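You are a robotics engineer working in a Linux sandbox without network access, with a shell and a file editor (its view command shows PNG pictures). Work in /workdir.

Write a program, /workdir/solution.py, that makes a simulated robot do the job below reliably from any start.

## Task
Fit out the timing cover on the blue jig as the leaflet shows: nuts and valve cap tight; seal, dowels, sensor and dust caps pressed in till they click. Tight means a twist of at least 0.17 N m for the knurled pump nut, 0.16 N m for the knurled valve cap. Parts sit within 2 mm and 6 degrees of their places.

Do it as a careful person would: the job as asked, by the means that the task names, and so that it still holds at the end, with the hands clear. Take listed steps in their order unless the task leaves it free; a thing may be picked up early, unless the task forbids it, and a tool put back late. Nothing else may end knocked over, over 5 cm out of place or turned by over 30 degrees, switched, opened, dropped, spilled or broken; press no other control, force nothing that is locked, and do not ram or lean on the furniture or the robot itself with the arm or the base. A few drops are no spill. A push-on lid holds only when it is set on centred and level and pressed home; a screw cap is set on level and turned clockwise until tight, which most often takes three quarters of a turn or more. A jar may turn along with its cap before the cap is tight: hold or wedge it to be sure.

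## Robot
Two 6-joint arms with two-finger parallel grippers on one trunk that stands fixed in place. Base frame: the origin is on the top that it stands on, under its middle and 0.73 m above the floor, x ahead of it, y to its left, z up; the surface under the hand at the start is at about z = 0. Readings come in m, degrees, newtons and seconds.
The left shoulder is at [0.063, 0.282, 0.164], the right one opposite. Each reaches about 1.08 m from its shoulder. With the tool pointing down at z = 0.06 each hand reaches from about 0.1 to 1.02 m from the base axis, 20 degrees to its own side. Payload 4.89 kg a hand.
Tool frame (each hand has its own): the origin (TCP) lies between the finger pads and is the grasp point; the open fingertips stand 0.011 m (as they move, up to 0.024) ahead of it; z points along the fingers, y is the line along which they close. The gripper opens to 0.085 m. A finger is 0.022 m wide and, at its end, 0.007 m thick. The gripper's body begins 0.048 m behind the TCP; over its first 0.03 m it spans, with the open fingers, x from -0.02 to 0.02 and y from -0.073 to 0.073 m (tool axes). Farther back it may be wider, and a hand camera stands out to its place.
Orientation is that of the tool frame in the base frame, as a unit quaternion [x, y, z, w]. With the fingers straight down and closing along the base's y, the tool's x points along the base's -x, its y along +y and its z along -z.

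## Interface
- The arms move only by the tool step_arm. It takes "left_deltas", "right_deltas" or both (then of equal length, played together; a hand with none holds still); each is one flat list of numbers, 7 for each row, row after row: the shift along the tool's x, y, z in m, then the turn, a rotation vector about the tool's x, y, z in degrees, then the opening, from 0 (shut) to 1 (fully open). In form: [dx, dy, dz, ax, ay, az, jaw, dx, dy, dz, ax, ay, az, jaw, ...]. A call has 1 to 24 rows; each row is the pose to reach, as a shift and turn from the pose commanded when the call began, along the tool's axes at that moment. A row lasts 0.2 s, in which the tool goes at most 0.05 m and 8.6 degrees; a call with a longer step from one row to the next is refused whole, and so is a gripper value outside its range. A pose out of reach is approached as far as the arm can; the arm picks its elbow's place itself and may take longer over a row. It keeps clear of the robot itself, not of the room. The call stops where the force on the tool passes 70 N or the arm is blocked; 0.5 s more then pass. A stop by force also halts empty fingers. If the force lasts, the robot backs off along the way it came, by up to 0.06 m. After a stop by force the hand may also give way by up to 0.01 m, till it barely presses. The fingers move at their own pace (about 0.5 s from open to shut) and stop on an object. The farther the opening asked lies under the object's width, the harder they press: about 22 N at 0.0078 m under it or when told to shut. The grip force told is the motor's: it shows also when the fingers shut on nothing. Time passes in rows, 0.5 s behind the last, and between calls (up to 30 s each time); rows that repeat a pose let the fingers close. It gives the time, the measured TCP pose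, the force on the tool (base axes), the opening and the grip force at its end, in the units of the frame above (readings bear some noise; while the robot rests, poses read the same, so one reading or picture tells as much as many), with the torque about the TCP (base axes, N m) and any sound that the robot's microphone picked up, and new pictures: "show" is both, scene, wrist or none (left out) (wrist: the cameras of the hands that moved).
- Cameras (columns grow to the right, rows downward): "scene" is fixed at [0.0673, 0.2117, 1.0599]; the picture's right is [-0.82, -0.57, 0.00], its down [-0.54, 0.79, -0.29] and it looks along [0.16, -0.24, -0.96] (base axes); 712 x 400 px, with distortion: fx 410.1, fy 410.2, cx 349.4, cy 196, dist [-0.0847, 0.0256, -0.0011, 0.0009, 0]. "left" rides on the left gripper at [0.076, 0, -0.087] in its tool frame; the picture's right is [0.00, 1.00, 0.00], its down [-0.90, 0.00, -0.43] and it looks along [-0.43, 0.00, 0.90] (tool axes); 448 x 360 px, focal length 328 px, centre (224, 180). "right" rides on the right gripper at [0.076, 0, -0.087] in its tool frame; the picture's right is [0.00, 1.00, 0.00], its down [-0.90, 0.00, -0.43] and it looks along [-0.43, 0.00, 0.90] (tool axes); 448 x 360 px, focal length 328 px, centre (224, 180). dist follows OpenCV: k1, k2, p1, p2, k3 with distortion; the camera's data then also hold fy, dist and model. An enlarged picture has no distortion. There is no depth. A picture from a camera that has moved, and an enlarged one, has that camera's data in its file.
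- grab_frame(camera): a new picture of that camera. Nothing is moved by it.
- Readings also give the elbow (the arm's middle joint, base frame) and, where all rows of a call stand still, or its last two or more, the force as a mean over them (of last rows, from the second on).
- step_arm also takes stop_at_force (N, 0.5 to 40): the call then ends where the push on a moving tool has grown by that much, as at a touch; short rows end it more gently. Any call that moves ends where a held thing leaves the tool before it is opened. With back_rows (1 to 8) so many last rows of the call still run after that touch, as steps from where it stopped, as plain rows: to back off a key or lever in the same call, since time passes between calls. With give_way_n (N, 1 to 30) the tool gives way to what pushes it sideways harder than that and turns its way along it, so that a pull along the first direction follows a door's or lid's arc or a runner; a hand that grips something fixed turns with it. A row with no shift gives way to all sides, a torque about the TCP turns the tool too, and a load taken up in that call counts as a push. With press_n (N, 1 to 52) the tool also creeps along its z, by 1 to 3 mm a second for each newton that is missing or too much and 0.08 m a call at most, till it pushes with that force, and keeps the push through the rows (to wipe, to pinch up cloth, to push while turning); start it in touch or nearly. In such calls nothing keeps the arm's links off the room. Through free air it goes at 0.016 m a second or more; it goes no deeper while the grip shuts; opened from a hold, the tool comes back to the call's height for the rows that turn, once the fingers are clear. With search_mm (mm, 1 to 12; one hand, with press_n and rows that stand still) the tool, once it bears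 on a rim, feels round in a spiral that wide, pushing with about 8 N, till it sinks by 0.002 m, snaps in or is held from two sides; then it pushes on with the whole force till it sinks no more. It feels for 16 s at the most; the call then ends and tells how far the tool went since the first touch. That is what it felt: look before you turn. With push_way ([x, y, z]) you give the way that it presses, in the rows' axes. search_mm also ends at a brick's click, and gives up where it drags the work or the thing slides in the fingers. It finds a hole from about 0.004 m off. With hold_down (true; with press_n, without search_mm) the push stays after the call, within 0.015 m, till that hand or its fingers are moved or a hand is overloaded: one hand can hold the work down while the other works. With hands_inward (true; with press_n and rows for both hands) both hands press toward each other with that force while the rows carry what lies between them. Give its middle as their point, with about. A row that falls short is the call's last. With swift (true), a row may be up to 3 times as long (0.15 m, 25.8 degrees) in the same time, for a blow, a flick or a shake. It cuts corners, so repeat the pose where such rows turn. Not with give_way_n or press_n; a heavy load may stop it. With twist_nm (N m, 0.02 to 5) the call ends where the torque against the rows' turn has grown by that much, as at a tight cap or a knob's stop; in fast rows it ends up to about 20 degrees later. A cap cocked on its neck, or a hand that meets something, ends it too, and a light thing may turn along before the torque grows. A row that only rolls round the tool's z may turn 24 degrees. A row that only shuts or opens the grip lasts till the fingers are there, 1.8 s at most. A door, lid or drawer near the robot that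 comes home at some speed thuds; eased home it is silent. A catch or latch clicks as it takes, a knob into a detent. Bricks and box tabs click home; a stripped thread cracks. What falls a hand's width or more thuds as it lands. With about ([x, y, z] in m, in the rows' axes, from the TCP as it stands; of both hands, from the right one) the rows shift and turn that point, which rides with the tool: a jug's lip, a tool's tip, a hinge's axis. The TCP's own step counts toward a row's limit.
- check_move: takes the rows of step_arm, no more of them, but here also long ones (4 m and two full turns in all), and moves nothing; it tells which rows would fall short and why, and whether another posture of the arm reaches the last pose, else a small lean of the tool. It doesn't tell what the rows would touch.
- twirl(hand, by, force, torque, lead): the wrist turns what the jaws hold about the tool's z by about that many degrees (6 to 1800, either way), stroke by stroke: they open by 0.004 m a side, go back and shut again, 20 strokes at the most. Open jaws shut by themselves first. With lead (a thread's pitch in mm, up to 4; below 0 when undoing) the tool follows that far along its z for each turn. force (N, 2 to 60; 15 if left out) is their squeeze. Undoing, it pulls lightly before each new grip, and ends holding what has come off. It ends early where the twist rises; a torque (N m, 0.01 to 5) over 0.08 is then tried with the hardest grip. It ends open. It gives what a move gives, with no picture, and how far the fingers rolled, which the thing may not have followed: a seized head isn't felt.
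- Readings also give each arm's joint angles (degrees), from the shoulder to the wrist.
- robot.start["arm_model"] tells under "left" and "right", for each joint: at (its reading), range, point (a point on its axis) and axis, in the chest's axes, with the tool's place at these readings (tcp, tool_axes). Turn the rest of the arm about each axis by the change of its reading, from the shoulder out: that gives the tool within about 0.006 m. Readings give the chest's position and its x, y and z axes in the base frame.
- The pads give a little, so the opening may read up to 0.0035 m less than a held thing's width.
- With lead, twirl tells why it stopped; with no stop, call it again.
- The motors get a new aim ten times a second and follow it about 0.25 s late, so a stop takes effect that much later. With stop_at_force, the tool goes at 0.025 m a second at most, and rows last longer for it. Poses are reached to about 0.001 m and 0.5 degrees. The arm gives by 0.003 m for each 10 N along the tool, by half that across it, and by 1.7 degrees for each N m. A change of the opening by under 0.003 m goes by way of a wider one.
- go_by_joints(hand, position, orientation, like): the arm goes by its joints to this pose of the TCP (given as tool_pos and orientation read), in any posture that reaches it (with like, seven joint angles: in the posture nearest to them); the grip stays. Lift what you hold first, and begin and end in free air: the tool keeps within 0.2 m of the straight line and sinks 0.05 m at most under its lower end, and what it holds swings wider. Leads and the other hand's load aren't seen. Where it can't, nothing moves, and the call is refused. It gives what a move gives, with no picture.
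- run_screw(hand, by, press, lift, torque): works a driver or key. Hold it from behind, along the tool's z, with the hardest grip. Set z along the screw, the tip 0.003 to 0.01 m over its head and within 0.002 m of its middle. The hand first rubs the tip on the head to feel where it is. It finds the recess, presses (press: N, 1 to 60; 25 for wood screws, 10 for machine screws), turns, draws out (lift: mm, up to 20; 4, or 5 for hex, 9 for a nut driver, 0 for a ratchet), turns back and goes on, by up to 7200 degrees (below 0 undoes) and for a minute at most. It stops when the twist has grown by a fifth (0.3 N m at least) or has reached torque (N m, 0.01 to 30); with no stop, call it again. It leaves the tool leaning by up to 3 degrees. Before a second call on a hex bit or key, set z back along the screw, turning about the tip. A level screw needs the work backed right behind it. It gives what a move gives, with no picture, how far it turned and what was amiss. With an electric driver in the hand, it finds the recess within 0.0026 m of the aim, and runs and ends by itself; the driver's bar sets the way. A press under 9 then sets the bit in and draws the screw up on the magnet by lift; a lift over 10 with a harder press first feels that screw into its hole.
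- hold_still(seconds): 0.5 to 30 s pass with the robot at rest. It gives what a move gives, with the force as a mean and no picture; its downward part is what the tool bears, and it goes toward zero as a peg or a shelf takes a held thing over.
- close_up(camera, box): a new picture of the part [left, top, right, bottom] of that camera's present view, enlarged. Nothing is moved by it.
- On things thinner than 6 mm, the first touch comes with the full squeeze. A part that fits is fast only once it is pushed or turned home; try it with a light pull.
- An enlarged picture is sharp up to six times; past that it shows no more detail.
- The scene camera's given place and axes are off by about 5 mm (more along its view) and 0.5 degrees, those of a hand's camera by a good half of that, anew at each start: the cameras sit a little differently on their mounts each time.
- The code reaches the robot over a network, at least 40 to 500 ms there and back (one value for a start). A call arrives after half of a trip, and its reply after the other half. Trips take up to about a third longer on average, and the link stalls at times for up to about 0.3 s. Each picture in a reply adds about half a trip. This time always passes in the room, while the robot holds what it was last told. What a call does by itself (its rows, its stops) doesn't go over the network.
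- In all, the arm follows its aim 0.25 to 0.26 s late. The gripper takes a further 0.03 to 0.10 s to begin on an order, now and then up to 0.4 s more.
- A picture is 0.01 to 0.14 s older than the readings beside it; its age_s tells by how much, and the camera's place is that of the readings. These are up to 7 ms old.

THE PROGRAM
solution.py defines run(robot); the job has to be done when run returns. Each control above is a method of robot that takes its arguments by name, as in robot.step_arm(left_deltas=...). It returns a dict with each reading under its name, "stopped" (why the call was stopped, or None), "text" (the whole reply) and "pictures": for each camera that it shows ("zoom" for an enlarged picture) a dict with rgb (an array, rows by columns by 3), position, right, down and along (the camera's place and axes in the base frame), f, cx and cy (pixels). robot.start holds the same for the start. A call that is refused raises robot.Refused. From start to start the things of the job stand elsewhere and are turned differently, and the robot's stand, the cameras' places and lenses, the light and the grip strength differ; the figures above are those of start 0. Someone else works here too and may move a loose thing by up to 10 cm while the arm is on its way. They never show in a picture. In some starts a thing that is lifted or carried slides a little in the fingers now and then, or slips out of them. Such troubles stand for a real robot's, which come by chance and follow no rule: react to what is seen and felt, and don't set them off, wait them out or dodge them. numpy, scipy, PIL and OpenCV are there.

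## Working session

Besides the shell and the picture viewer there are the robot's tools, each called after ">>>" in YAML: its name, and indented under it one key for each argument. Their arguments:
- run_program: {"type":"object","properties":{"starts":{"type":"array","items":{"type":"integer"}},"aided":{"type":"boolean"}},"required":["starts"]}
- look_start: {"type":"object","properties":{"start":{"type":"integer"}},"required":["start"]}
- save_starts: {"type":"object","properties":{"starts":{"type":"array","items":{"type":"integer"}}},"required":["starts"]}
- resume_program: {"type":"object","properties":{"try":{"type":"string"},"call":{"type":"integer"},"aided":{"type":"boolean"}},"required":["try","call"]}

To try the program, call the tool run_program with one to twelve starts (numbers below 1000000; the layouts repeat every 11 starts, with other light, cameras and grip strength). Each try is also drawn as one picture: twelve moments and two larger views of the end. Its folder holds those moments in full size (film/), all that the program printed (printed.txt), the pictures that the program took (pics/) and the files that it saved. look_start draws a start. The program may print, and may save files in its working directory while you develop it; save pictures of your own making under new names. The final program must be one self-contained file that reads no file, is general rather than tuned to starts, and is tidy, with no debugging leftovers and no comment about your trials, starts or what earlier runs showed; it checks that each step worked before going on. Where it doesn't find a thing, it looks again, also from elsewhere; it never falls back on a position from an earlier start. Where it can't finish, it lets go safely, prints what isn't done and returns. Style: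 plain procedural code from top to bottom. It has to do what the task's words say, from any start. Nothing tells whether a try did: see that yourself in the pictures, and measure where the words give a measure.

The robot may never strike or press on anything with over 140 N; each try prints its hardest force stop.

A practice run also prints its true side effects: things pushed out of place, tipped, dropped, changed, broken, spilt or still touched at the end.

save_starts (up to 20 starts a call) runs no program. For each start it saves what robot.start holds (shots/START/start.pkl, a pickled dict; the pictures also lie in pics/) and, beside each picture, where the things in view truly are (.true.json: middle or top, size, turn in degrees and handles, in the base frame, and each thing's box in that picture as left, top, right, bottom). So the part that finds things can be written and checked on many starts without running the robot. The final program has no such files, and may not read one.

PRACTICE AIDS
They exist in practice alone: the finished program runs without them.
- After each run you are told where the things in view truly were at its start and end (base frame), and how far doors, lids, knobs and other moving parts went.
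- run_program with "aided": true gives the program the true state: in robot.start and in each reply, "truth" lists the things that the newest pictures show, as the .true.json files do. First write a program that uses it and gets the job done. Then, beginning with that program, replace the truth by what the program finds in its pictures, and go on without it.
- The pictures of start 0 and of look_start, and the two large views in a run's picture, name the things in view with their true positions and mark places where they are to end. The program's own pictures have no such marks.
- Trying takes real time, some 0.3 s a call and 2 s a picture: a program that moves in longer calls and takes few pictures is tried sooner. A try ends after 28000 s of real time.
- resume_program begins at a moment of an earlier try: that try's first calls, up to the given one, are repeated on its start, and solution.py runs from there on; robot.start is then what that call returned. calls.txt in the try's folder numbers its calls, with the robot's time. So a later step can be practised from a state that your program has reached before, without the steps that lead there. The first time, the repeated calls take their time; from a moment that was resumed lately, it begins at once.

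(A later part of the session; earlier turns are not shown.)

```bash
cd /workdir && wc -l src/* && cat src/10_head.py src/40_looking.py
```

```text
   373 src/10_head.py
   295 src/20_motion.py
   568 src/30_vision.py
   226 src/40_looking.py
   180 src/50_planning.py
   279 src/55_handling.py
    75 src/60_job.py
  1996 total
"""Fits out the timing cover on the blue jig, in the order of its leaflet.

The hand cameras find the jig and are calibrated on the cover's own features. Each part is then found by its shape
and colour, stood upright if need be, carried to its seat, set in, pressed or screwed home, and checked.
Poses are 4 x 4 matrices in the base frame, in metres; the tables of dimensions are in millimetres.
"""
import functools
import itertools
import math
import re

import cv2
import numpy as np
from scipy import ndimage
from scipy.spatial.distance import cdist
from scipy.spatial.transform import Rotation

MM = 0.001
X, Y, Z = np.eye(3)

# The robot. The figures are those of the right arm; the left one is its mirror image.
HANDS = ("right", "left")
MIRROR = {"right": np.eye(4), "left": np.diag([1.0, -1.0, 1.0, 1.0])}
ARM_BASE = np.array([0.06, -0.42, 0])
LINKS = np.array([  # length, overhang before and beyond, radius
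    (0.164, -0.02, 0, 0.066), (0.138, 0, 0.02, 0.06), (0.425, 0, 0, 0.052), (0.131, 0.01, -0.02, 0.056),
    (0.392, 0, 0, 0.04), (0.127, 0.02, 0, 0.041), (0.1, 0.02, 0, 0.041), (0.242, 0.02, -0.1, 0.041)])
JOINT_RANGE = np.radians([(-150, 150), (-55, 100), (14, 157.5), (-60, 268), (25, 155), (-170, 170)])
PARKED = np.radians([-80, -15, 100, 85, 90, 0])
POST = np.array([(0, 0, 0.02, 0.055), (0, 0, 0.07, 0.05), (0, 0, 0.12, 0.05)]
                + [(-0.04 - 0.015 * k, 0, 0.12 + 0.05 * k, 0.04) for k in range(12)])
FEET = [(60, -420, 20, 76), (60, 420, 20, 76), (0, 0, 50, 50)]  # x, y, top, radius
FINGER = [(0.011, 0.007, 0, 0.006), (0.011, 0.014, 0.006, 0.038), (0.02, 0.032, 0.038, 0.058)]  # half width, thickness,
HAND_BOXES = [((-0.02, 0.02), (-0.07, 0.07), (-0.095, -0.05)), ((-0.038, 0.038), (-0.038, 0.038), (-0.1, -0.065)),
              ((0.04, 0.1), (-0.025, 0.025), (-0.125, -0.075)), ((-0.055, -0.03), (-0.025, 0.025), (-0.125, -0.085))]
FULL_WIDTH, BODY_MARGIN, MAX_ROWS, STEEP = 0.085, 0.01, 24, 56
DOWN = np.diag([-1.0, 1.0, -1.0, 1.0])
MOUNT = np.array([[0, -0.90283, -0.43, 0.0763], [1, 0, 0, 0], [0, -0.43, 0.90283, -0.0866], [0, 0, 0, 1]])
FOCAL, PICTURE = 327.7, np.array([448, 360])

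# The work station, measured from the point of the bench under the cover's crank bore.
JIG = [(-162, -207), (182, -207), (182, 173), (-162, 173)]
COVER = [(170, 3), (170, -17), (129, -26), (69, -103), (58, -152), (-21, -198), (-55, -198), (-75, -168),
         (-90, -99), (-130, -99), (-152, -55), (-152, -10), (-116, 7), (-68, 67), (-39, 117), (-36, 157)]
BOLT_BOSSES = [(158, -7), (118, -19), (88, -60), (57, -98), (-34, -185), (-61, -168), (-83, -89), (-122, -86),
               (-108, -4), (-57, 58), (-26, 139), (30, 94), (98, 45), (-98, -50)]
BOSSES = [(x, y, 40.6, 8.7, 4.05) for x, y in BOLT_BOSSES] + [  # x, y, top, outer radius, inner radius
    (0, 0, 42.2, 50, 42.5), (0, -142, 43.2, 34, 27.3), (-130, -30, 51, 12.6, 10.4), (108, 22, 51, 12.9, 8.8),
    (99, -36, 50.7, 11.1, 6.3), (2, 112, 50.7, 11.1, 6.3), (52, -76, 50.8, 12, 7.4), (-102, -82, 50.8, 12, 7.4)]
STUMPS = [(47, -145, 43, 9.5), (-30, -108, 43, 9.5), (47, -145, 63.5, 3), (-30, -108, 63.5, 3),  # x, y, top, radius
          (32, 60, 42.5, 7.5), (-32, 60, 42.5, 7.5), (32, 60, 59, 3.5), (-32, 60, 59, 3.5), (-130, -30, 41, 17),
          (-95, -12, 34, 10), (76, 88, 34, 6.5), (104, -75, 34, 6.5), (-58, 100, 34, 6.5), (-92, -142, 34, 6.5),
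          (-144, -189, 14, 7), (-144, 155, 14, 7), (164, -189, 14, 7), (164, 155, 14, 7)]
HOLLOWS = [(0, 0, 31, 42), (0, 0, 12, 33), (0, -142, 25, 27), (-130, -30, 20, 10)]  # x, y, floor, radius
RIBS = [[(-43, -76), (-41, -178)], [(-61, -71), (-64, -160)], [(-71, -60), (-138, -69)], [(85, 5), (150, 3)]]
JIG_TOP, COVER_FLOOR, COVER_TOP, RIB_TOP, DISH_RADIUS = 12, 17, 40.6, 37, 84
LEAFLET_FOOT, LEAFLET_RUN, LEAFLET_TOP, LEAFLET_SIDES, WALL = 190, 135, 270, (-235, 201), 390
BENCH_SIDES, BENCH_DEPTH = (-525, 560), (-340, 270)
BOARD, BOARD_TOP = [(-140, -80), (140, -80), (140, 80), (-140, 80)], 15
CALIBRATION_VIEWS = [(70, -20, -130, 25), (-70, -40, -50, 42), (10, -100, 20, 25), (0, 50, 70, 42),  # x, y, roll, pitch
                     (-50, -70, 140, 25)]

# Maps of the bench have rows along x and columns along y.
MAP_CORNER, MAP_SIZE = np.array([-0.3, -1.4]), np.array([1.3, 2.8])

# Colours as ranges of ln(red / green), ln(green / blue) and ln(brightness / that of the bench).
COLOURS = {
    "red": [(0.55, 9), (-0.2, 0.3), (-9, 9)],
    "brown": [(0.22, 0.9), (0.02, 0.45), (-9, 9)],
    "yellow": [(0.08, 0.7), (0.45, 9), (-9, 9)],
    "green": [(-9, -0.18), (0.12, 9), (-9, 9)],
    "blue": [(-9, -0.18), (-9, -0.36), (-9, 9)],
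    "pale blue": [(-9, -0.07), (-9, -0.13), (-9, 9)],
    "black": [(-0.15, 0.15), (-0.2, 0.15), (-9, -0.4)],
    "steel": [(-0.5, 0.1), (-0.45, 0.1), (-1.1, 9)],
}
GREYS = ("black", "steel")

# How like a part a sighting is by chance, when it is worth a closer look, when it is believed, and beyond doubt.
CHANCE, LIKELY, PROVEN, SURE = 0.3, 0.42, 0.53, 0.75

# The parts, each with its foot at z = 0.
#   profile: its turned outline (radius, z), from the foot up the outside
#   band:    width, lowest and highest z of the stretch that the fingers hold
#   tips:    where the fingertips should end when they come from above
#   travel:  how far it goes in after it has met the mouth of its seat
#   drop:    how much of that it may go by itself, where the fingers cannot follow
#   proud:   how much of it is left for pressing or screwing
#   tries:   how often it is simply tried again where it catches, before the tool feels round
#   probe:   the opening at which the fingertips bear on its top
#   fix:     how it is made fast
PARTS = {
    "crank seal": dict(
        colour="brown", band=(50, 9.5, 30), tips=11, travel=11, drop=0, proud=1, tries=3, probe=40, fix="press",
        profile=[(22.6, 0), (40.6, 0), (41.5, 0.8), (41.5, 9), (25, 9), (25, 29.7), (22.6, 29.7), (22.6, 0)]),
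    "chain guide": dict(
        colour="yellow", band=(24.7, 0, 14), tips=3, travel=16, drop=3, proud=0, tries=2, probe=0, fix="lay",
        plate=[(-43.7, -12.4), (43.7, -12.4), (46.2, -5), (40.8, 1.9), (31.2, 7), (16.8, 11.1), (0, 12.3),
               (-16.8, 11.1), (-31.2, 7), (-40.8, 1.9), (-46.2, -5)],
        thickness=14, holes=[(32, -3.4, 4.4), (-32, -3.4, 4.4)], repeat=360, azimuths=(0, 180), reversible=True),
    "pump liner": dict(
        colour="steel", band=(53, 1, 17), tips=9.5, travel=18, drop=12, proud=0, tries=2, probe=33, fix="lay", reversible=True,
        profile=[(21.2, 0), (25.5, 0), (26.5, 1.4), (26.5, 16.7), (25.5, 18.1), (21.2, 18.1), (21.2, 0)]),
    "pump rotor": dict(
        colour="steel", band=(14, 18, 42), tips=24, travel=18, drop=0, proud=0, tries=2, probe=0, fix="lay",
        plate=[((18.3 - 1.7 * math.cos(9 * a)) * math.cos(a), (18.3 - 1.7 * math.cos(9 * a)) * math.sin(a))
               for a in np.radians(np.arange(0, 360, 4))],
        thickness=17.8, repeat=40, profile=[(8, 17.8), (7, 17.8), (7, 42), (4.7, 44), (0, 44)]),
    "pump flange": dict(
        colour="steel", band=(25, 5.5, 17.5), tips=6.5, travel=26, drop=0, proud=0, tries=2, probe=19, fix="lay",
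        plate=[(55.6, -0.2), (52.3, 4.3), (19.1, 26.3), (10, 30.9), (-30, 43.1), (-35.3, 41.3), (-38.6, 36.8),
               (-38.6, 31.2), (-30.9, -10), (-26.3, -19.1), (-19.1, -26.3), (-10, -30.9), (0, -32.5), (10, -30.9),
               (19.1, -27.4), (52.3, -10.3), (55.6, -5.8)],
        thickness=5, holes=[(47, -3, 3.8), (-30, 34, 3.8)], repeat=360,
        profile=[(13.5, 5), (12.4, 5), (12.4, 17.4), (12, 18), (8.1, 18), (8.1, 0), (9, 0)]),
    "pump nut": dict(
        colour="yellow", band=(25.8, 15, 24.6), tips=12, travel=15, drop=0, proud=7, tries=2, probe=0, fix="screw",
        profile=[(3.9, 0), (6.5, 0), (7.3, 0.6), (7.3, 14), (11.8, 14), (12.9, 15.3), (12.9, 24.4), (11.9, 26.1),
                 (3.9, 26.1), (3.9, 0)]),
    "valve piston": dict(
        colour="steel", band=(8.4, 12, 40.4), tips=30, travel=31, drop=8, proud=0, tries=2, probe=0, fix="lay",
        profile=[(0, 0), (8.4, 0), (9.3, 1.4), (9.3, 10.2), (8.4, 11.8), (4.2, 11.8), (4.2, 40.4), (2.3, 42), (0, 42)]),
    "valve spring": dict(
        colour="green", band=(16, 1, 27), tips=18, travel=31, drop=14, proud=0, tries=6, probe=11.5, fix="lay", reversible=True,
        profile=[(5.6, 0), (7.2, 0), (7.8, 0.8), (7.8, 27.2), (7.2, 28), (5.6, 28), (5.6, 0)]),
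    "valve cap": dict(
        colour="black", band=(36.4, 1, 24), tips=8, travel=10, drop=0, proud=5.5, tries=2, probe=0, fix="screw",
        profile=[(0, 22), (13.4, 22), (13.4, 0), (17, 0), (18.4, 1.1), (18.4, 20.7), (17.9, 23.9), (16.8, 25),
                 (0, 25)], groove=20.7),
    "dowel": dict(
        colour="blue", band=(12, 1.3, 24.2), tips=12.5, travel=10, drop=0, proud=2.5, tries=0, probe=0, fix="press",
        profile=[(0, 0), (4.8, 0), (6, 1.3), (6, 10.1), (6, 24.2), (3.9, 25.9), (0, 25.9)], groove=10.1),
    "crank sensor": dict(
        colour="black", band=(20, 15.2, 32.5), tips=16.5, travel=10, drop=0, proud=2.5, tries=0, probe=0, fix="press",
        profile=[(0, 0), (6.7, 0), (8, 1.2), (8, 10), (11.8, 10), (12.4, 10.6), (12.4, 14.9), (10, 15), (10, 32.5),
                 (7.6, 34.5), (6, 34.5), (6, 42.5), (5.3, 43), (0, 43)]),
    "dust cap": dict(
        colour="red", band=(21, 9.6, 21), tips=10.8, travel=9, drop=0, proud=2.5, tries=0, probe=0, fix="press",
        profile=[(0, 0), (5.9, 0), (7.1, 1.3), (7.1, 9.3), (10.4, 9.4), (10.4, 21), (9.3, 22.4), (0, 22.4)]),
}

# The threads' lead, the twist in N m that counts as tight, and how far short of its depth a part still counts as in.
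LEAD, TIGHT, SLACK = 1.2 * MM, 0.25, 1.5 * MM

# The leaflet's steps: each part, and the place of its foot on the cover.
STEPS = [
    ("crank seal", (0, 0, 31.5)), ("chain guide", (0, 63.4, 42.8)),
    ("pump liner", (0, -142, 25)), ("pump rotor", (0, -142, 25)), ("pump flange", (0, -142, 43.3)),
    ("pump nut", (47, -145, 48.3)), ("pump nut", (-30, -108, 48.3)),
    ("valve piston", (-130, -30, 18.3)), ("valve spring", (-130, -30, 30.4)), ("valve cap", (-130, -30, 41.5)),
    ("dowel", (99, -36, 40.6)), ("dowel", (2, 112, 40.6)),
    ("crank sensor", (108, 22, 41.4)), ("dust cap", (52, -76, 42.3)), ("dust cap", (-102, -82, 42.3)),
]


# ---------------------------------------------------------------------------------------------------- geometry

def unit(vectors):
    vectors = np.asarray(vectors, float)
    return vectors / (np.linalg.norm(vectors, axis=-1, keepdims=True) + 1e-12)


def shift(offset):
    pose = np.eye(4)
    pose[:3, 3] = offset
    return pose


def spin(rotation_vector):
    pose = np.eye(4)
    pose[:3, :3] = cv2.Rodrigues(np.asarray(rotation_vector, float))[0]
    return pose


def turn(axis, degrees):
    return spin(unit(axis) * math.radians(degrees))


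def inverse(pose):
    return np.linalg.inv(pose)


def moved(pose, points):
    return np.asarray(points) @ pose[:3, :3].T + pose[:3, 3]


def rotation_of(pose):
    return Rotation.from_matrix(pose[:3, :3]).as_rotvec()


def departure(pose, other):
    """How a pose differs from another: the shift and the turn, both in the base's axes."""
    return np.r_[(pose - other)[:3, 3], rotation_of(pose @ inverse(other))]


def nudged(pose, change):
    return shift(change[:3]) @ about(pose[:3, 3], spin(change[3:6])) @ pose


def about(point, motion):
    return shift(point) @ motion @ shift(-np.asarray(point))


def angle_between(a, b):
    return math.degrees(math.acos(np.clip(unit(a) @ unit(b), -1, 1)))


def swing(a, b):
    """The shortest turn that takes direction a to direction b."""
    axis = np.cross(a, b)
    return turn(axis if np.linalg.norm(axis) > 1e-9 else Y, angle_between(a, b))


def distance(a, b):
    return float(np.linalg.norm(np.asarray(a) - b))


def level_points(outline, z):
    """Points in metres from an outline and a height in millimetres."""
    return np.column_stack([outline, np.full(len(outline), z)]) * MM


def circle(x, y, radius, count=48):
    angles = np.arange(count) * 2 * math.pi / count
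    return np.column_stack([x + radius * np.cos(angles), y + radius * np.sin(angles)])


def subdivided(outline, spacing):
    corners = np.array(outline, float)
    return np.vstack([np.linspace(a, b, math.ceil(distance(a, b) / spacing), endpoint=False)
                      for a, b in zip(corners, np.roll(corners, -1, axis=0))])


# ------------------------------------------------------------------------------------------------ part shapes

def skins_of(part):
    """The part's surfaces, each a stack of closed rings of points."""
    skins = []
    if "plate" in part:
        plate, top = subdivided(part["plate"], 3), part["thickness"]
        skins.append([level_points(plate * size, z) for size, z in ((0, 0), (1, 0), (1, top), (0, top))])
        for x, y, r in part.get("holes", ()):
            skins.append([level_points(circle(x, y, r + lip, 24), z) for lip, z in ((1, top), (0, top), (0, 0), (1, 0))])
    if "profile" in part:
        profile = part["profile"]
        profile = profile + profile[1:2] if profile[0] == profile[-1] else profile
        skins.append([level_points(circle(0, 0, r), z) for r, z in profile])
    return [np.array(skin) for skin in skins]


def edges_of(skin):
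    """Short pieces of a skin's edges; each row holds the middle, the run and the normals of the two faces."""
    ahead = np.roll(skin, -1, axis=1)
    normals = unit(np.cross(ahead[:-1] - skin[1:], ahead[1:] - skin[:-1]))
    rows = [np.stack([(skin + ahead)[1:-1] / 2, (ahead - skin)[1:-1], normals[:-1], normals[1:]], 2).reshape(-1, 4, 3)]
    for low, high, normal in zip(skin, skin[1:], normals):
        count = math.ceil(abs(high[0, 2] - low[0, 2]) / (1.5 * MM))
        for k in range(count):
            run = (high - low) / count
            rows.append(np.stack([low + (k + 0.5) * run, run, normal, np.roll(normal, 1, axis=0)], 1))
    return np.vstack(rows)


@functools.cache
def shape_of(name):
    """The part's edges, its solid as voxels, and points on its surface with their normals."""
    skins, grain = skins_of(PARTS[name]), 0.5 * MM
    corners = np.vstack([skin.reshape(-1, 3) for skin in skins])
    low, high = corners.min(0) - 3.5 * grain, corners.max(0) + 4 * grain
    solid = np.zeros(np.ceil((high - low) / grain).astype(int), bool)
    for k, skin in itertools.product(range(solid.shape[2]), skins):
        z = low[2] + k * grain
        for a, b in zip(skin, skin[1:]):
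            if (a[0, 2] < z) != (b[0, 2] < z):
                ring = (a + (b - a) * (z - a[0, 2]) / (b[0, 2] - a[0, 2]) - low) / grain
                layer = np.zeros(solid.shape[:2], np.uint8)
                solid[:, :, k] ^= cv2.fillPoly(layer, [np.int32(ring[:, 1::-1] * 16)], 1, shift=4) > 0
    core = ndimage.binary_erosion(solid)
    crust = np.random.default_rng(0).permutation(np.argwhere(solid & ~core))
< truncated lines 289-296 >
...orners - Z * height / 2, axis=1).max())


def is_inside(shape, points):
    index = np.clip(np.rint((points - shape["low"]) / shape["grain"]).astype(int), 0, np.array(shape["core"].shape) - 1)
    return shape["core"][index[..., 0], index[..., 1], index[..., 2]]


def is_exposed(shape, points, eye):
    """Which points of a part the part itself does not hide from an eye in its own frame."""
    steps = np.arange(1.0 * MM, 2 * shape["radius"], 1.2 * MM)
    return ~is_inside(shape, points[:, None] + unit(eye - points)[:, None] * steps[:, None]).any(1)


def is_grey(name):
    return PARTS[name]["colour"] in GREYS


def width_of(name):
    return PARTS[name]["band"][0] * MM


def upended(name, pose):
    return pose @ about(shape_of(name)["middle"], turn(Y, 180))


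def middle_of(name, pose):
    return moved(pose, shape_of(name)["middle"])


# ------------------------------------------------------------------------------------------------- height maps

def cells_of(points, cell=MM):
    index = ((np.asarray(points)[..., :2] - MAP_CORNER) / cell + 0.5).astype(int)
    index = np.clip(index, 0, np.rint(MAP_SIZE / cell).astype(int) - 1)
    return index[..., 0], index[..., 1]


def blank_map(cell=MM):
    return np.zeros(np.rint(MAP_SIZE / cell).astype(int), np.float32)


def map_points(heights, cell):
    rows, columns = np.indices(heights.shape)
    return np.stack([MAP_CORNER[0] + rows * cell, MAP_CORNER[1] + columns * cell, heights], -1)


def paint(heights, pose, outline, top):
    rows, columns = cells_of(moved(pose, level_points(outline, 0)))
    cv2.fillPoly(heights, [np.column_stack([columns, rows]).astype(np.int32)], top * MM)


def ground_map(cover, boards):
    """Heights of all that is not a part: boards, jig, cover, leaflet, wall and the stations to either side."""
    heights = blank_map()
    for board in boards:
        paint(heights, board, BOARD, BOARD_TOP)
    paint(heights, cover, JIG, JIG_TOP)
    paint(heights, cover, COVER, COVER_TOP)
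    heights[cv2.erode(heights, np.ones((11, 11))) > COVER_FLOOR * MM] = COVER_FLOOR * MM
    for outline in RIBS + [circle(0, 0, DISH_RADIUS)]:
        paint(heights, cover, outline, RIB_TOP)
    for x, y, top, radius, *_ in sorted(BOSSES + STUMPS, key=lambda boss: boss[2]) + HOLLOWS:
        paint(heights, cover, circle(x, y, radius), top)
    for x, y, top, radius in FEET:
        paint(heights, np.eye(4), circle(x, y, radius), top)
    x, y, _ = np.moveaxis(moved(inverse(cover), map_points(heights, MM)) / MM, -1, 0)
    beyond = (y < BENCH_SIDES[0] - 20) | (y > BENCH_SIDES[1] + 100)
    sloped = (x > LEAFLET_FOOT) & (beyond | (y > LEAFLET_SIDES[0]) & (y < LEAFLET_SIDES[1]))
    heights[sloped] = np.minimum((x[sloped] - LEAFLET_FOOT) / LEAFLET_RUN, 1) * LEAFLET_TOP * MM + 12 * MM
    heights[beyond] = np.maximum(heights[beyond], np.where(abs(y[beyond]) > 720, 0.12, 0.045))
    heights[x > WALL] = 2.0
    return heights


def with_parts(heights, parts):
    heights = heights.copy()
    for part in parts:
        points = moved(part["pose"], shape_of(part["name"])["surface"])
        np.maximum.at(heights, cells_of(points), points[:, 2].astype(np.float32))
    return heights


def gap_under(heights, points):
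    return float((points[..., 2] - heights[cells_of(points)]).min())




# ------------------------------------------------------------------------------------------------------ looking

def view_from(job, hand, tool, focal=FOCAL, centre=PICTURE / 2):
    """What is known of a hand camera's view at a pose of the tool, short of the picture."""
    view = {"hand": hand, "given tool": tool, "given f": focal, "centre": centre, "width": job["width"][hand]}
    view, joints = calibrated(job, view), joints_for(hand, tool)
    arm = arm_at(hand, job["joints"][hand] if joints is None else joints)[1]
    return dict(view, open=open_mask(view, np.vstack([arm[arm[:, 4] <= 4, :4], body_beside(job, hand)])))


def given_tool(job, hand, picture):
    """The tool's pose as a picture's data have it; notes by how much that is off from the readings."""
    camera = np.eye(4)
    camera[:3] = np.column_stack([picture[key] for key in ("right", "down", "along", "position")])
    tool = shift(camera[:3, 3]) @ spin(rotation_of(camera)) @ inverse(MOUNT)
    job["offsets"][hand].append(departure(job["felt"][hand], tool))
    return tool


def take_view(job, hand, point=None, radius=None):
    """A picture from a hand's camera: all of its view, or an enlargement of what lies within a radius of a point."""
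    if radius is None:
        picture = call(job, "grab_frame", camera=hand)["pictures"][hand]
    else:
        view = view_from(job, hand, job["tool"][hand])
        half = np.clip(FOCAL * radius / moved(inverse(view["camera"]), point)[2] / PICTURE[1], 1 / 12, 1 / 2) * PICTURE
        middle = np.clip(project(view, point), half, PICTURE - half)
        box = np.rint(np.r_[middle - half, middle + half]).astype(int).tolist()
        picture = call(job, "close_up", camera=hand, box=box)["pictures"]["zoom"]
    view = view_from(job, hand, given_tool(job, hand, picture), picture["f"], np.array([picture["cx"], picture["cy"]]))
    return dict(view, rgb=np.float32(picture["rgb"]))


def aimed(point, yaw, pitch, away):
    """The tool's pose when its camera looks at a point from some way away, at a pitch from straight down."""
    attitude = turn(Z, yaw) @ turn(Y, angle_between(MOUNT[:3, 2], Z) - pitch) @ DOWN
    return shift(point - moved(attitude @ MOUNT, away * Z)) @ attitude


def chart(job):
    """Brings the maps up to date: the ground with the fitted parts, and the airspace well above everything."""
    job["fixed"] = with_parts(job["ground"], job["fitted"])
    job["airspace"] = np.maximum(cv2.dilate(with_parts(job["fixed"], job["loose"]), np.ones((25, 25))) + 0.015, 0.07)


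def use(job, hand):
    """Gets the other arm out of the way."""
    park(job, other_hand(hand))
    return hand


def look_at(job, hand, point, radius, earlier):
    """An enlarged view of a point from close by, from another side than the earlier views; None if there is none."""
    around = point + level_points(circle(0, 0, radius / MM / 2, 8), 4)
    points, options = riding_points(job, hand), []
    for yaw, pitch, away in itertools.product(range(0, 360, 20), (-10, 8, 25, 42, 55), (0.2, 0.28)):
        tool = aimed(point, yaw, pitch, away)
        if is_clear(job, hand, tool, points, job["airspace"], 3 * BODY_MARGIN):
            apart = min([angle_between((tool @ MOUNT)[:3, 2], point - view["camera"][:3, 3]) for view in earlier] + [42])
            options.append((effort(job["joints"][hand], joints_for(hand, tool)) + 15 * away - 0.25 * apart
                            + 0.02 * abs(pitch - 25), tool))
    options = [(cost - 12 * in_sight(view_from(job, hand, tool), around, job["fixed"]).mean(), tool)
               for cost, tool in sorted(options, key=lambda option: option[0])[:60]]
    for _, tool in sorted(options, key=lambda option: option[0])[:8]:
        if travel(job, hand, tool):
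            return take_view(job, hand, point, radius)
    return None


def nearest_hands(job, point):
    return sorted(job["hands"], key=lambda hand: distance(moved(MIRROR[hand], ARM_BASE), point))


def look_down_on(job, point):
    """A wide view of a point from high above it, or None."""
    hand = use(job, nearest_hands(job, point)[0])
    heading = point - moved(MIRROR[hand], ARM_BASE)
    for pitch in (0, 20):
        if travel(job, hand, aimed(point, math.degrees(math.atan2(heading[1], heading[0])), pitch, 0.5)):
            view = take_view(job, hand)
            job["lens"][hand]["grey"] = bench_grey([view], blank_map())
            return calibrated(job, view)
    return None


def find_jig(job):
    """Sweeps the bench from the middle outward till the cover shows; gives its pose, or None."""
    views = []
    for x, y in itertools.product((0.35, 0.5), (-0.12, 0.12, 0.45, -0.45, 0.8, -0.8)):
        views += filter(None, [look_down_on(job, np.array([x, y, 0]))])
        cover = find_cover(views)
        if cover is not None:
            if distance(cover[:2, 3], (x, y)) > 0.08:
                views += filter(None, [look_down_on(job, cover[:3, 3])])
            return find_cover(views)
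    return None


def bench_points(job):
    """A grid of the places where a part may lie."""
    points = map_points(job["fixed"][::20, ::20], 20 * MM).reshape(-1, 3)
    x, y, z = moved(inverse(job["station"]), points).T / MM
    feet = np.min([np.hypot(*(points[:, :2] / MM - foot[:2]).T) - foot[3] for foot in FEET], 0)
    return points[(BENCH_DEPTH[0] < x) & (x < BENCH_DEPTH[1]) & (BENCH_SIDES[0] < y) & (y < BENCH_SIDES[1])
                  & (feet > 5) & ((x < LEAFLET_FOOT) | (z < BOARD_TOP + 1))]


def sweep(job, hand, wanted, views):
    """Adds wide views from one hand till each wanted point that it can see has been seen from two sides."""
    targets, options = wanted + 10 * MM * Z, []
    set_jaw(job, use(job, hand), FULL_WIDTH)
    for spot, yaw, pitch in itertools.product(np.unique(np.rint(wanted[:, :2] / 0.1), axis=0) * 0.1,
                                              range(0, 360, 45), (5, 30)):
        tool = aimed(np.r_[spot, 0], yaw, pitch, 0.33)
        if is_clear(job, hand, tool, riding_points(job, hand), job["airspace"], 3 * BODY_MARGIN):
            options.append((tool, joints_for(hand, tool), sight_lines(job, view_from(job, hand, tool), targets)))
    lines = [sight_lines(job, view, targets) for view in views] + [0 * targets]
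    while options:
        cosines = np.einsum("anc,bnc->nab", lines, lines)
        unseen, settled = ~cosines.any((1, 2)), ((cosines != 0) & (cosines < 0.95)).any((1, 2))
        mean = unit(np.sum(lines, 0))
        gains = np.array([line.any(1) @ (unseen + 0.4 * (~settled & ((line * mean).sum(1) < 0.94)))
                          for *_, line in options])
        if gains.max() < 4:
            break
        tool, *_ = options.pop((gains / [3 + effort(job["joints"][hand], option[1]) for option in options]).argmax())
        if travel(job, hand, tool):
            views.append(take_view(job, hand))
            lines.append(sight_lines(job, views[-1], targets))


def sight_lines(job, view, points):
    """The direction from which a view shows each point well; zero where it does not."""
    lines = points - view["camera"][:3, 3]
    framed = (abs(project(view, points) - PICTURE / 2) < PICTURE / 2 - 18).all(1)
    good = framed & in_sight(view, points, job["fixed"]) & (np.linalg.norm(lines, axis=1) < 0.45)
    return unit(lines) * good[:, None]


def calibrate(job, hand, views):
    """Finds how a hand's camera sits, and where the cover is for that arm, from views all round the cover."""
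    cover, views = job["station"], [view for view in views if view["hand"] == hand]
    for _ in range(2):
        for x, y, roll, pitch in CALIBRATION_VIEWS:
            tools = [aimed(moved(cover, level_points([(x, y)], COVER_TOP)[0]), yaw, pitch, 0.2) for yaw in range(0, 360, 15)]
            tools = [tool for tool in tools if is_clear(job, hand, tool, riding_points(job, hand), job["airspace"])]
            tools.sort(key=lambda tool: abs(joints_for(hand, tool)[5] - math.radians(roll)))
            if any(travel(job, hand, tool) for tool in tools[:3]):
                views.append(take_view(job, hand))
        job["lens"][hand]["grey"] = bench_grey(views, job["fixed"])
        lens, cover, share = fit_lens(job["lens"][hand], cover, [calibrated(job, view) for view in views])
        if share > 0.4:
            job["lens"][hand], job["cover"][hand] = lens, cover
            break
    return views


def still_needed(job):
    return [name for name, _ in STEPS[len(job["fitted"]):]]


def survey(job, wanted):
    """Looks over some points of the bench, each with the nearer hand, and notes the boards and loose parts there."""
    views = []
    for hand in sorted(job["hands"], key=lambda hand: -effort(job["joints"][hand], PARKED)):
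        own = wanted[[nearest_hands(job, point)[0] == hand for point in wanted]]
        if len(own):
            sweep(job, hand, own, views)
        if hand not in job["cover"]:
            views = [view for view in views if view["hand"] != hand] + calibrate(job, use(job, hand), views)
    job["hands"] = list(job["cover"])
    views = [calibrated(job, view) for view in views]
    if job["boards"] is None and job["hands"]:
        job["station"] = job["cover"][nearest_hands(job, job["station"][:3, 3])[0]]
        job["boards"] = find_boards(views, job["station"])
        job["ground"] = ground_map(job["station"], job["boards"])
    job["loose"] = [part for part in job["loose"] if cdist([part["pose"][:2, 3]], wanted[:, :2]).min() > 0.02]
    chart(job)
    names = still_needed(job)
    for part in job["loose"]:
        if part["name"] in names and part["score"] > PROVEN:
            names.remove(part["name"])
    job["loose"] += spot_parts(names, views, job["fixed"], wanted, job["loose"], job["mistaken"] + job["fitted"])
    chart(job)


def inspect(job, sighting):
    """Looks closely at a sighting and replaces it with what is there; None if that is no such part."""
    name, spot = sighting["name"], middle_of(sighting["name"], sighting["pose"])
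    radius, views, part = shape_of(name)["radius"], [], dict(score=0)
    hand = use(job, nearest_hands(job, spot)[0])
    job["jaw"][hand] = FULL_WIDTH
    for count in range(3):
        views += filter(None, [look_at(job, hand, spot, radius + 14 * MM, views)])
        if count and len(views) > 1:
            part = dict(locate(name, views, job["fixed"], spot, 14 * MM, fine=True), hand=hand)
            if not CHANCE < part["score"] < SURE:
                break
    job["loose"] = without(job["loose"], [sighting])
    proven = part["score"] > PROVEN and not any(other["name"] == name and overlap(part, other) for other in job["fitted"])
    if proven:
        job["loose"] = [other for other in job["loose"] if not overlap(part, other)] + [part]
    elif sighting["score"] < SURE:
        job["mistaken"].append(sighting)
    chart(job)
    return part if proven else None


def find(job, name):
    """A loose part of a kind, seen from close by; where it is gone, looks around that place and then everywhere."""
    for reach in (0, 0.14, 0.3, 2.0):
        job["mistaken"] = [] if reach == 0.3 else job["mistaken"]
        wanted = bench_points(job)
        wanted = wanted[np.linalg.norm((wanted - job["last seen"].get(name, 0.9 * X))[:, :2], axis=1) < reach]
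        if len(wanted):
            survey(job, wanted)
        for sighting in sorted(job["loose"], key=lambda part: -part["score"]):
            if sighting["name"] == name:
                part = inspect(job, sighting)
                if part:
                    return part
                if sighting["score"] > PROVEN:
                    job["last seen"][name] = sighting["pose"][:3, 3]
    return None
```

```bash
cd /workdir && sed -n 255,568p src/30_vision.py
```

```text
        pose = shift(spot) @ attitude
        points, runs, outline, faces = aspect_in(patch, name, pose)
        pixels, normals, lengths = drawn(patch, points, runs)
        share = np.cumsum(lengths * np.where(outline, 1, 0.2))
        chosen = np.searchsorted(share, (np.arange(64) + 0.5) / 64 * share[-1])
        x, y = np.clip(np.rint(pixels[chosen]).astype(int) + slide + 1, 0, limit).T
        scores = windows[(doubled(normals[chosen]) @ bins.T).argmax(1), y, x].mean(0)
        x, y = np.clip(np.rint(project(patch, faces[:24])).astype(int) + slide + 1, 0, limit).T
        scores = scores * np.minimum(0.3 + windows[8, y, x].sum(0) / max(len(x), 1), 1)
        row, column = np.unravel_index(scores.argmax(), scores.shape)
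        aside = patch["camera"][:3, :2] @ (column - slide, row - slide) * patch["grain"]
        found.append((scores.max() + 0.04 * (abs(attitude[2, 2]) > 0.999), shift(aside) @ pose))
    poses = []
    for score, pose in sorted(found, key=lambda entry: -entry[0]):
        if score > 0.25 and len(poses) < count and not any(is_alike(name, pose, other, 5 * MM, 35) for other in poses):
            poses.append(pose)
    return poses


def is_alike(name, a, b, apart, degrees):
    axes = (0, 2) if PARTS[name].get("repeat") == 360 else (2,)
    return (distance(middle_of(name, a), middle_of(name, b)) < apart
            and all(angle_between(a[:3, k], b[:3, k]) < degrees for k in axes))


def hover_of(name, pose, heights):
    """How far a part floats over the height map (below zero: sinks into it), forgiving a little at steps."""
    points = moved(pose, shape_of(name)["surface"][:600])[:, None] + level_points(circle(0, 0, 3, 6), 0)
    gaps = points[..., 2] - heights[cells_of(points)]
    return float(np.clip(0, gaps.min(), gaps.max(1).min()))


def levelled(name, pose, heights):
    """A prior that holds a pose level if it nearly is, or has to be because the ground under it is flat; else None."""
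    up, surface = Z if pose[2, 2] > 0 else -Z, shape_of(name)["surface"][:600]
    ground = heights[cells_of(moved(pose, surface * (1.1, 1.1, 1)))]
    if angle_between(pose[:3, 2], up) > (20 if np.ptp(ground) < MM else 2.5):
        return None
    pose = about(middle_of(name, pose), swing(pose[:3, 2], up)) @ pose
    hover = middle_of(name, pose)[2] - shape_of(name)["middle"][2] - ground.max()
    rests = abs(hover) < 3 * MM and ground.max() < COVER_FLOOR * MM
    return shift(-hover * rests * Z) @ pose, np.diag([0, 0, rests * 10 / MM, 1e4, 1e4, 0])


def landed(name, pose, view, heights):
    """A pose slid along the camera's line of sight till the part meets the ground."""
    slides = np.arange(-45, 46, 2)[:, None] * MM * unit(middle_of(name, pose) - view["camera"][:3, 3])
    points = moved(pose, shape_of(name)["surface"][:200]) + slides[:, None]
    return shift(slides[((points[..., 2] < heights[cells_of(points)]).mean(1) > 0.12).argmax()]) @ pose


def best_sighting(name, guesses, coarse, sharp, heights):
    """The likeliest sighting that some guessed poses lead to, fitted to coarse patches and then to any sharp ones."""
    best, tried = dict(name=name, pose=np.eye(4), score=0.0), []
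    for pose in guesses:
        pose = fit_pose(name, pose, coarse, heights, (5, 4, 3, 2, 2) if sharp or pose[2, 2] < 0.99 else (5, 3, 2))
        if any(is_alike(name, pose, other, MM, 4) for other in tried):
            continue
        tried.append(pose)
        pose = fit_pose(name, pose, sharp, heights, (4, 3, 2, 2) if sharp else ())
        level = levelled(name, pose, heights)
        if level:
            pose = fit_pose(name, level[0], sharp or coarse, heights, (2, 1.5), level)
        score = likeness(name, pose, coarse, heights)
        if sharp:
            score += 0.3 * (likeness(name, pose, sharp, heights) - score)
        unrest = max(abs(hover_of(name, pose, heights)) - 3 * MM, 0)
        score -= unrest / (50 * MM) + 0.04 * (level is None or pose[2, 2] < 0)
        if score > best["score"]:
            best = dict(name=name, pose=pose, score=score)
    return best


def locate(name, views, heights, spot, spread, upright=False, fine=False):
    """The likeliest sighting of a part that rests near a spot.

    A fine one is also rocked about its top and turned end for end, to see whether the pictures bear that out better.
    """
    radius = shape_of(name)["radius"]
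    around = spot + level_points(circle(0, 0, (radius + spread / 2) / MM, 8), 10)
    shown = [in_sight(view, around, heights).mean() for view in views]
    order = np.argsort([distance(view["camera"][:3, 3], spot) - share for view, share in zip(views, shown)])
    views = [views[k] for k in order if shown[k] > 0.2][:3]
    guesses = [landed(name, pose, view, heights) for view in views[:2]
               for pose in rough_poses(name, view, spot, spread, upright, 1 if upright else 4 if fine else 2)]
    coarse, sharp = (patches_of(views, spot, spread + radius + 10 * MM, radius / count) if wanted else []
                     for count, wanted in ((25, guesses), (60, fine)))
    best = best_sighting(name, guesses, coarse, sharp, heights)
    while fine and 0 < best["score"] < SURE:
        top = max(moved(best["pose"], [0 * Z, shape_of(name)["height"] * Z]), key=lambda end: end[2])
        guesses = [about(top, turn(np.r_[axis, 0], 10)) @ best["pose"] for axis in circle(0, 0, 1, 6)]
        rocked = best_sighting(name, guesses, coarse, sharp, heights)
        if rocked["score"] < best["score"] + 0.01:
            break
        best = rocked
    if fine and best["score"] > LIKELY and not PARTS[name].get("reversible"):
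        twin = best_sighting(name, [upended(name, best["pose"])], coarse, sharp, heights)
        own, other = (sum(evidence_for(name, part["pose"], coarse + sharp, heights)[:2]) for part in (best, twin))
        if twin["score"] > LIKELY and other > 1.05 * own:
            return twin
    return best


# ------------------------------------------------------------------------------------------ the jig and the boards

def mosaic(views, images, z, cell):
    """What the images show on the level z, as a map; NaN where no view reaches."""
    points = map_points(blank_map(cell) + z, cell)
    total, count = blank_map(cell), blank_map(cell)
    for view, image in zip(views, images):
        pixels = project(view, points)
        total += sample(image * view["open"], pixels)
        count += sample(view["open"], pixels)
    return np.where(count > 0.5, total / np.maximum(count, 0.5), np.nan).astype(np.float32)


def best_placement(evidence, cell, figures, yaws):
    """The pose at which some weighted outlines gather the most evidence, and the share of the most possible."""
    half = int(max(np.linalg.norm(outline, axis=1).max() for outline, _ in figures) * MM / cell) + 1
    best = (-np.inf, None)
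    for yaw in yaws:
        kernel = np.zeros((2 * half + 1,) * 2, np.float32)
        for outline, weight in figures:
            corners = moved(turn(Z, yaw), level_points(outline, 0))[:, 1::-1] / cell + half
            cv2.fillPoly(kernel, [np.int32(corners * 16)], weight, shift=4)
        scores = cv2.filter2D(np.nan_to_num(evidence), -1, kernel / abs(kernel).sum(), borderType=cv2.BORDER_CONSTANT)
        if scores.max() > best[0]:
            place = MAP_CORNER + np.array(np.unravel_index(scores.argmax(), scores.shape)) * cell
            best = (scores.max(), shift(np.r_[place, 0]) @ turn(Z, yaw))
    return best


def pieces_of(rings):
    """Middles and runs of the pieces of some closed rings."""
    starts, ends = np.vstack(rings), np.vstack([np.roll(ring, -1, axis=0) for ring in rings])
    return (starts + ends) / 2, ends - starts


def fit_flat(pose, rings, views, reaches):
    """Slides and turns level outlines on the bench till they lie on the edges in the pictures."""
    points, runs = pieces_of(rings)
    patches = patches_of(views, pose[:3, 3], 0.3, 1.3 * MM)
    for reach in reaches:
        normal, right = np.diag([0.02 ** -2, 0.02 ** -2, 0.1 ** -2]), np.zeros(3)
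        for patch in patches:
            placed = moved(pose, points)
            shown = sample(patch["open"], project(patch, placed))
            misses, weights, slopes, *_ = match_edges(patch, placed, runs @ pose[:3, :3].T, shown, reach, 0)
            rows = np.column_stack([slopes[:, :2], np.cross(placed - pose[:3, 3], slopes)[:, 2]])
            normal += (rows.T * weights) @ rows
            right += (rows.T * weights) @ misses
        step = np.linalg.solve(normal, right)
        pose = shift(np.r_[step[:2], 0]) @ pose @ spin(Z * step[2])
    return pose


def boss_rings():
    return [level_points(circle(x, y, radius, 20 + 2 * int(radius)), top)
            for x, y, top, *radii in BOSSES for radius in radii]


def find_cover(views):
    """The cover's pose from the blue that the jig shows around it, or None."""
    blue = mosaic(views, [colour_match(view["rgb"], view["grey"], "pale blue") for view in views], 20 * MM, 5 * MM)
    frame = np.array(JIG) + 25 * np.sign(JIG)
    share, pose = best_placement(2 * blue - 1, 5 * MM, [(frame, -0.5), (JIG, 1), (COVER, -0.5)], range(0, 360, 3))
    if share < 0.5:
        return None
    pose = fit_flat(pose, [level_points(subdivided(JIG, 5), JIG_TOP), level_points(subdivided(COVER, 5), COVER_TOP)],
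                    views, (8, 6, 4))
    return fit_flat(pose, boss_rings(), views, (4, 3, 3, 2))


def find_boards(views, cover):
    """The poses of the pale boards beside the jig."""
    pale = [np.clip(np.log((view["rgb"] / view["grey"]).min(2) + 0.01) / 0.15 - 1.6, -1, 1) for view in views]
    evidence = mosaic(views, pale, BOARD_TOP * MM, 5 * MM)
    points = map_points(blank_map(5 * MM), 5 * MM)
    boards = []
    while len(boards) < 3:
        evidence[ground_map(cover, boards)[cells_of(points)] > 0] = -1
        frame = np.array(BOARD) + 20 * np.sign(BOARD)
        share, pose = best_placement(evidence, 5 * MM, [(frame, -2), (BOARD, 1)], range(0, 180, 3))
        if share < 0.5:
            break
        boards.append(fit_flat(pose, [level_points(subdivided(BOARD, 5), BOARD_TOP)], views, (6, 4, 3, 2, 2)))
    return boards


def fit_lens(lens, cover, views):
    """Adjusts a camera's mounting and the cover's pose together; also gives the share of the cover's edges met."""
    points, runs = pieces_of(boss_rings())
    mount, scale, share = lens["mount"], lens["scale"], 0.0
    firmness = np.array([1, 1, 1e-6, 1e-6, 1e-6, 1] + [5 * MM] * 3 + [0.01] * 3 + [0.003]) ** -2.0
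    for grain, reach, slide in [(1.2, 3, 10)] * 3 + [(1.2, 2, 2)] * 2 + [(0.6, 3, 0), (0.6, 2, 0)] + [(0.3, 1.5, 0)] * 3:
        error = inverse(MOUNT) @ mount
        strayed = np.r_[0, 0, cover[2, 3], np.cross(Z, cover[:3, 2]), error[:3, 3], rotation_of(error), scale - 1]
        normal, right, met = np.diag(firmness), -firmness * strayed, []
        placed = moved(cover, points)
        posed = [dict(view, camera=view["tool"] @ mount, f=view["given f"] * scale) for view in views]
        for patch in patches_of(posed, moved(cover, Z * COVER_TOP * MM), 0.4, grain * MM):
            shown = sample(patch["open"], project(patch, placed)) > 0.99
            misses, weights, slopes, _, hits = match_edges(patch, placed, runs @ cover[:3, :3].T, shown, reach, slide)
            local, local_slopes = moved(inverse(patch["camera"]), placed), slopes @ patch["camera"][:3, :3]
            rows = np.column_stack([slopes, np.cross(placed - cover[:3, 3], slopes), -local_slopes,
                                    -np.cross(local, local_slopes), (local_slopes * local)[:, :2].sum(1)])
            normal += (rows.T * weights) @ rows
            right += (rows.T * weights) @ misses
            met.extend((hits * (abs(misses) < 2))[shown])
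        step = np.linalg.solve(normal, right)
        cover = nudged(cover, step)
        mount, scale, share = mount @ shift(step[6:9]) @ spin(step[9:12]), scale + step[12], sum(met) / max(len(met), 1)
    return dict(lens, mount=mount, scale=scale), cover, share


# ------------------------------------------------------------------------------------------------ spotting parts

def likely_spots(views, heights, wanted):
    """For each colour, the places near the wanted points where a part of it may lie, the most striking first.

    Coloured parts show by their colour; black and steel ones by edges that the height map does not explain.
    """
    cell = 2 * MM
    region = blank_map(cell)
    region[cells_of(wanted, cell)] = 1
    region = cv2.dilate(region, np.ones((21, 21))) > 0
    points = map_points(heights[::2, ::2], cell)
    padded = cv2.dilate(heights, np.ones((11, 11)))
    smooth = (padded == cv2.erode(heights, np.ones((11, 11))))[::2, ::2]
    sums = {colour: np.zeros((2,) + region.shape, np.float32) for colour in {part["colour"] for part in PARTS.values()}}
    for view in views:
        framed = region & (sample(view["open"], project(view, points)) > 0)
        busy = (patch_of(view, moved(view["camera"], 0.4 * Z), 1.0, 0.1 * MM)["marks"] ** 2).sum(2) ** 2
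        busy = sample(busy, project(view, points[framed]))
        bare = smooth[framed] & in_sight(view, points[framed], padded)
        raised = points[framed] + 12 * MM * Z
        rgb, shown = sample(view["rgb"], project(view, raised)), in_sight(view, raised, heights)
        for colour, total in sums.items():
            evidence = (busy, bare) if colour in GREYS else (colour_match(rgb, view["grey"], colour), shown)
            total[:, framed] += evidence[0] * evidence[1], evidence[1]
    spots = {}
    for colour, (total, count) in sums.items():
        heat = cv2.GaussianBlur(total / np.maximum(count, 1), (0, 0), 4)
        peaks = (heat == cv2.dilate(heat, np.ones((15, 15)))) & (heat > 0.05)
        spots[colour] = (points + 12 * MM * Z)[peaks][np.argsort(-heat[peaks])[:50]]
    return spots


def nooks(heights, wanted):
    """The wanted points that lie too close to a step for a part there to stand out, also at the level of its foot."""
    high, low = (change(heights, np.ones((size, size)))[cells_of(wanted)]
                 for change, size in ((cv2.dilate, 31), (cv2.erode, 17)))
    sunk = np.column_stack([wanted[:, :2], low])
    return np.vstack([wanted[high > wanted[:, 2] + 5 * MM], sunk[low < wanted[:, 2] - 5 * MM]])


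def spot_parts(names, views, heights, wanted, known, mistaken):
    """Likely sightings of the named parts near the wanted points, other than the known parts and past mistakes.

    Parts that stand upright in the open are sought first, and the rest only while some are missing.
    """
    spots, found = likely_spots(views, heights, wanted), []
    for (upright, hidden), name in itertools.product([(True, False), (False, False), (True, True), (False, True)],
                                                     sorted(set(names), key=search_order)):
        colour, shape = PARTS[name]["colour"], shape_of(name)
        if not is_missing(name, names, found):
            continue
        for spot in nooks(heights, wanted) + shape["middle"] if hidden else spots[colour]:
            taken = known + [part for part in found if part["score"] > SURE]
            if any(covers(part, spot, 8 * MM) for part in taken) or not shows_colour(views, heights, spot, colour):
                continue
            part = locate(name, views, heights, spot, 8 * MM + 0.8 * (7 * MM if hidden else shape["radius"]), upright)
            twins = [other for other in found if other["name"] == name and overlap(part, other)]
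            if (part["score"] > max([LIKELY] + [other["score"] for other in twins])
                    and not any(overlap(part, other) for other in taken)
                    and not any(other["name"] == name and overlap(part, other) for other in mistaken)):
                found = without(found, twins) + [part]
    found.sort(key=lambda part: -part["score"])
    return [part for k, part in enumerate(found) if part["score"] > PROVEN or is_missing(part["name"], names, found)
            and sum(other["name"] == part["name"] for other in found[:k]) < 4]


def is_missing(name, names, parts):
    return sum(part["name"] == name and part["score"] > PROVEN for part in parts) < names.count(name)


def shows_colour(views, heights, spot, colour):
    around = spot + np.vstack([level_points(circle(0, 0, radius, 12), 0) for radius in (3, 8, 14)])
    return any(colour_match(sample(view["rgb"], project(view, around[in_sight(view, around + 15 * MM * Z, heights)])),
                            view["grey"], colour).sum() > 2 for view in views)


def without(parts, unwanted):
    return [part for part in parts if not any(part is other for other in unwanted)]


def search_order(name):
    """Coloured parts come before grey ones and large before small, as a piece of one may look like another."""
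    return is_grey(name), -shape_of(name)["radius"]


def covers(part, point, margin):
    """Whether a part lies within a margin of a point, seen from above."""
    points = moved(part["pose"], shape_of(part["name"])["surface"][:500])
    return np.linalg.norm((points - point)[:, :2], axis=1).min() < margin


def overlap(a, b):
    """Whether two sightings claim much the same piece of the bench."""
    hulls = [cv2.convexHull(np.float32(moved(part["pose"], shape_of(part["name"])["surface"][:500])[:, :2] / MM))
             for part in (a, b)]
    return cv2.intersectConvexConvex(*hulls)[0] > 0.3 * min(cv2.contourArea(hull) for hull in hulls)
```

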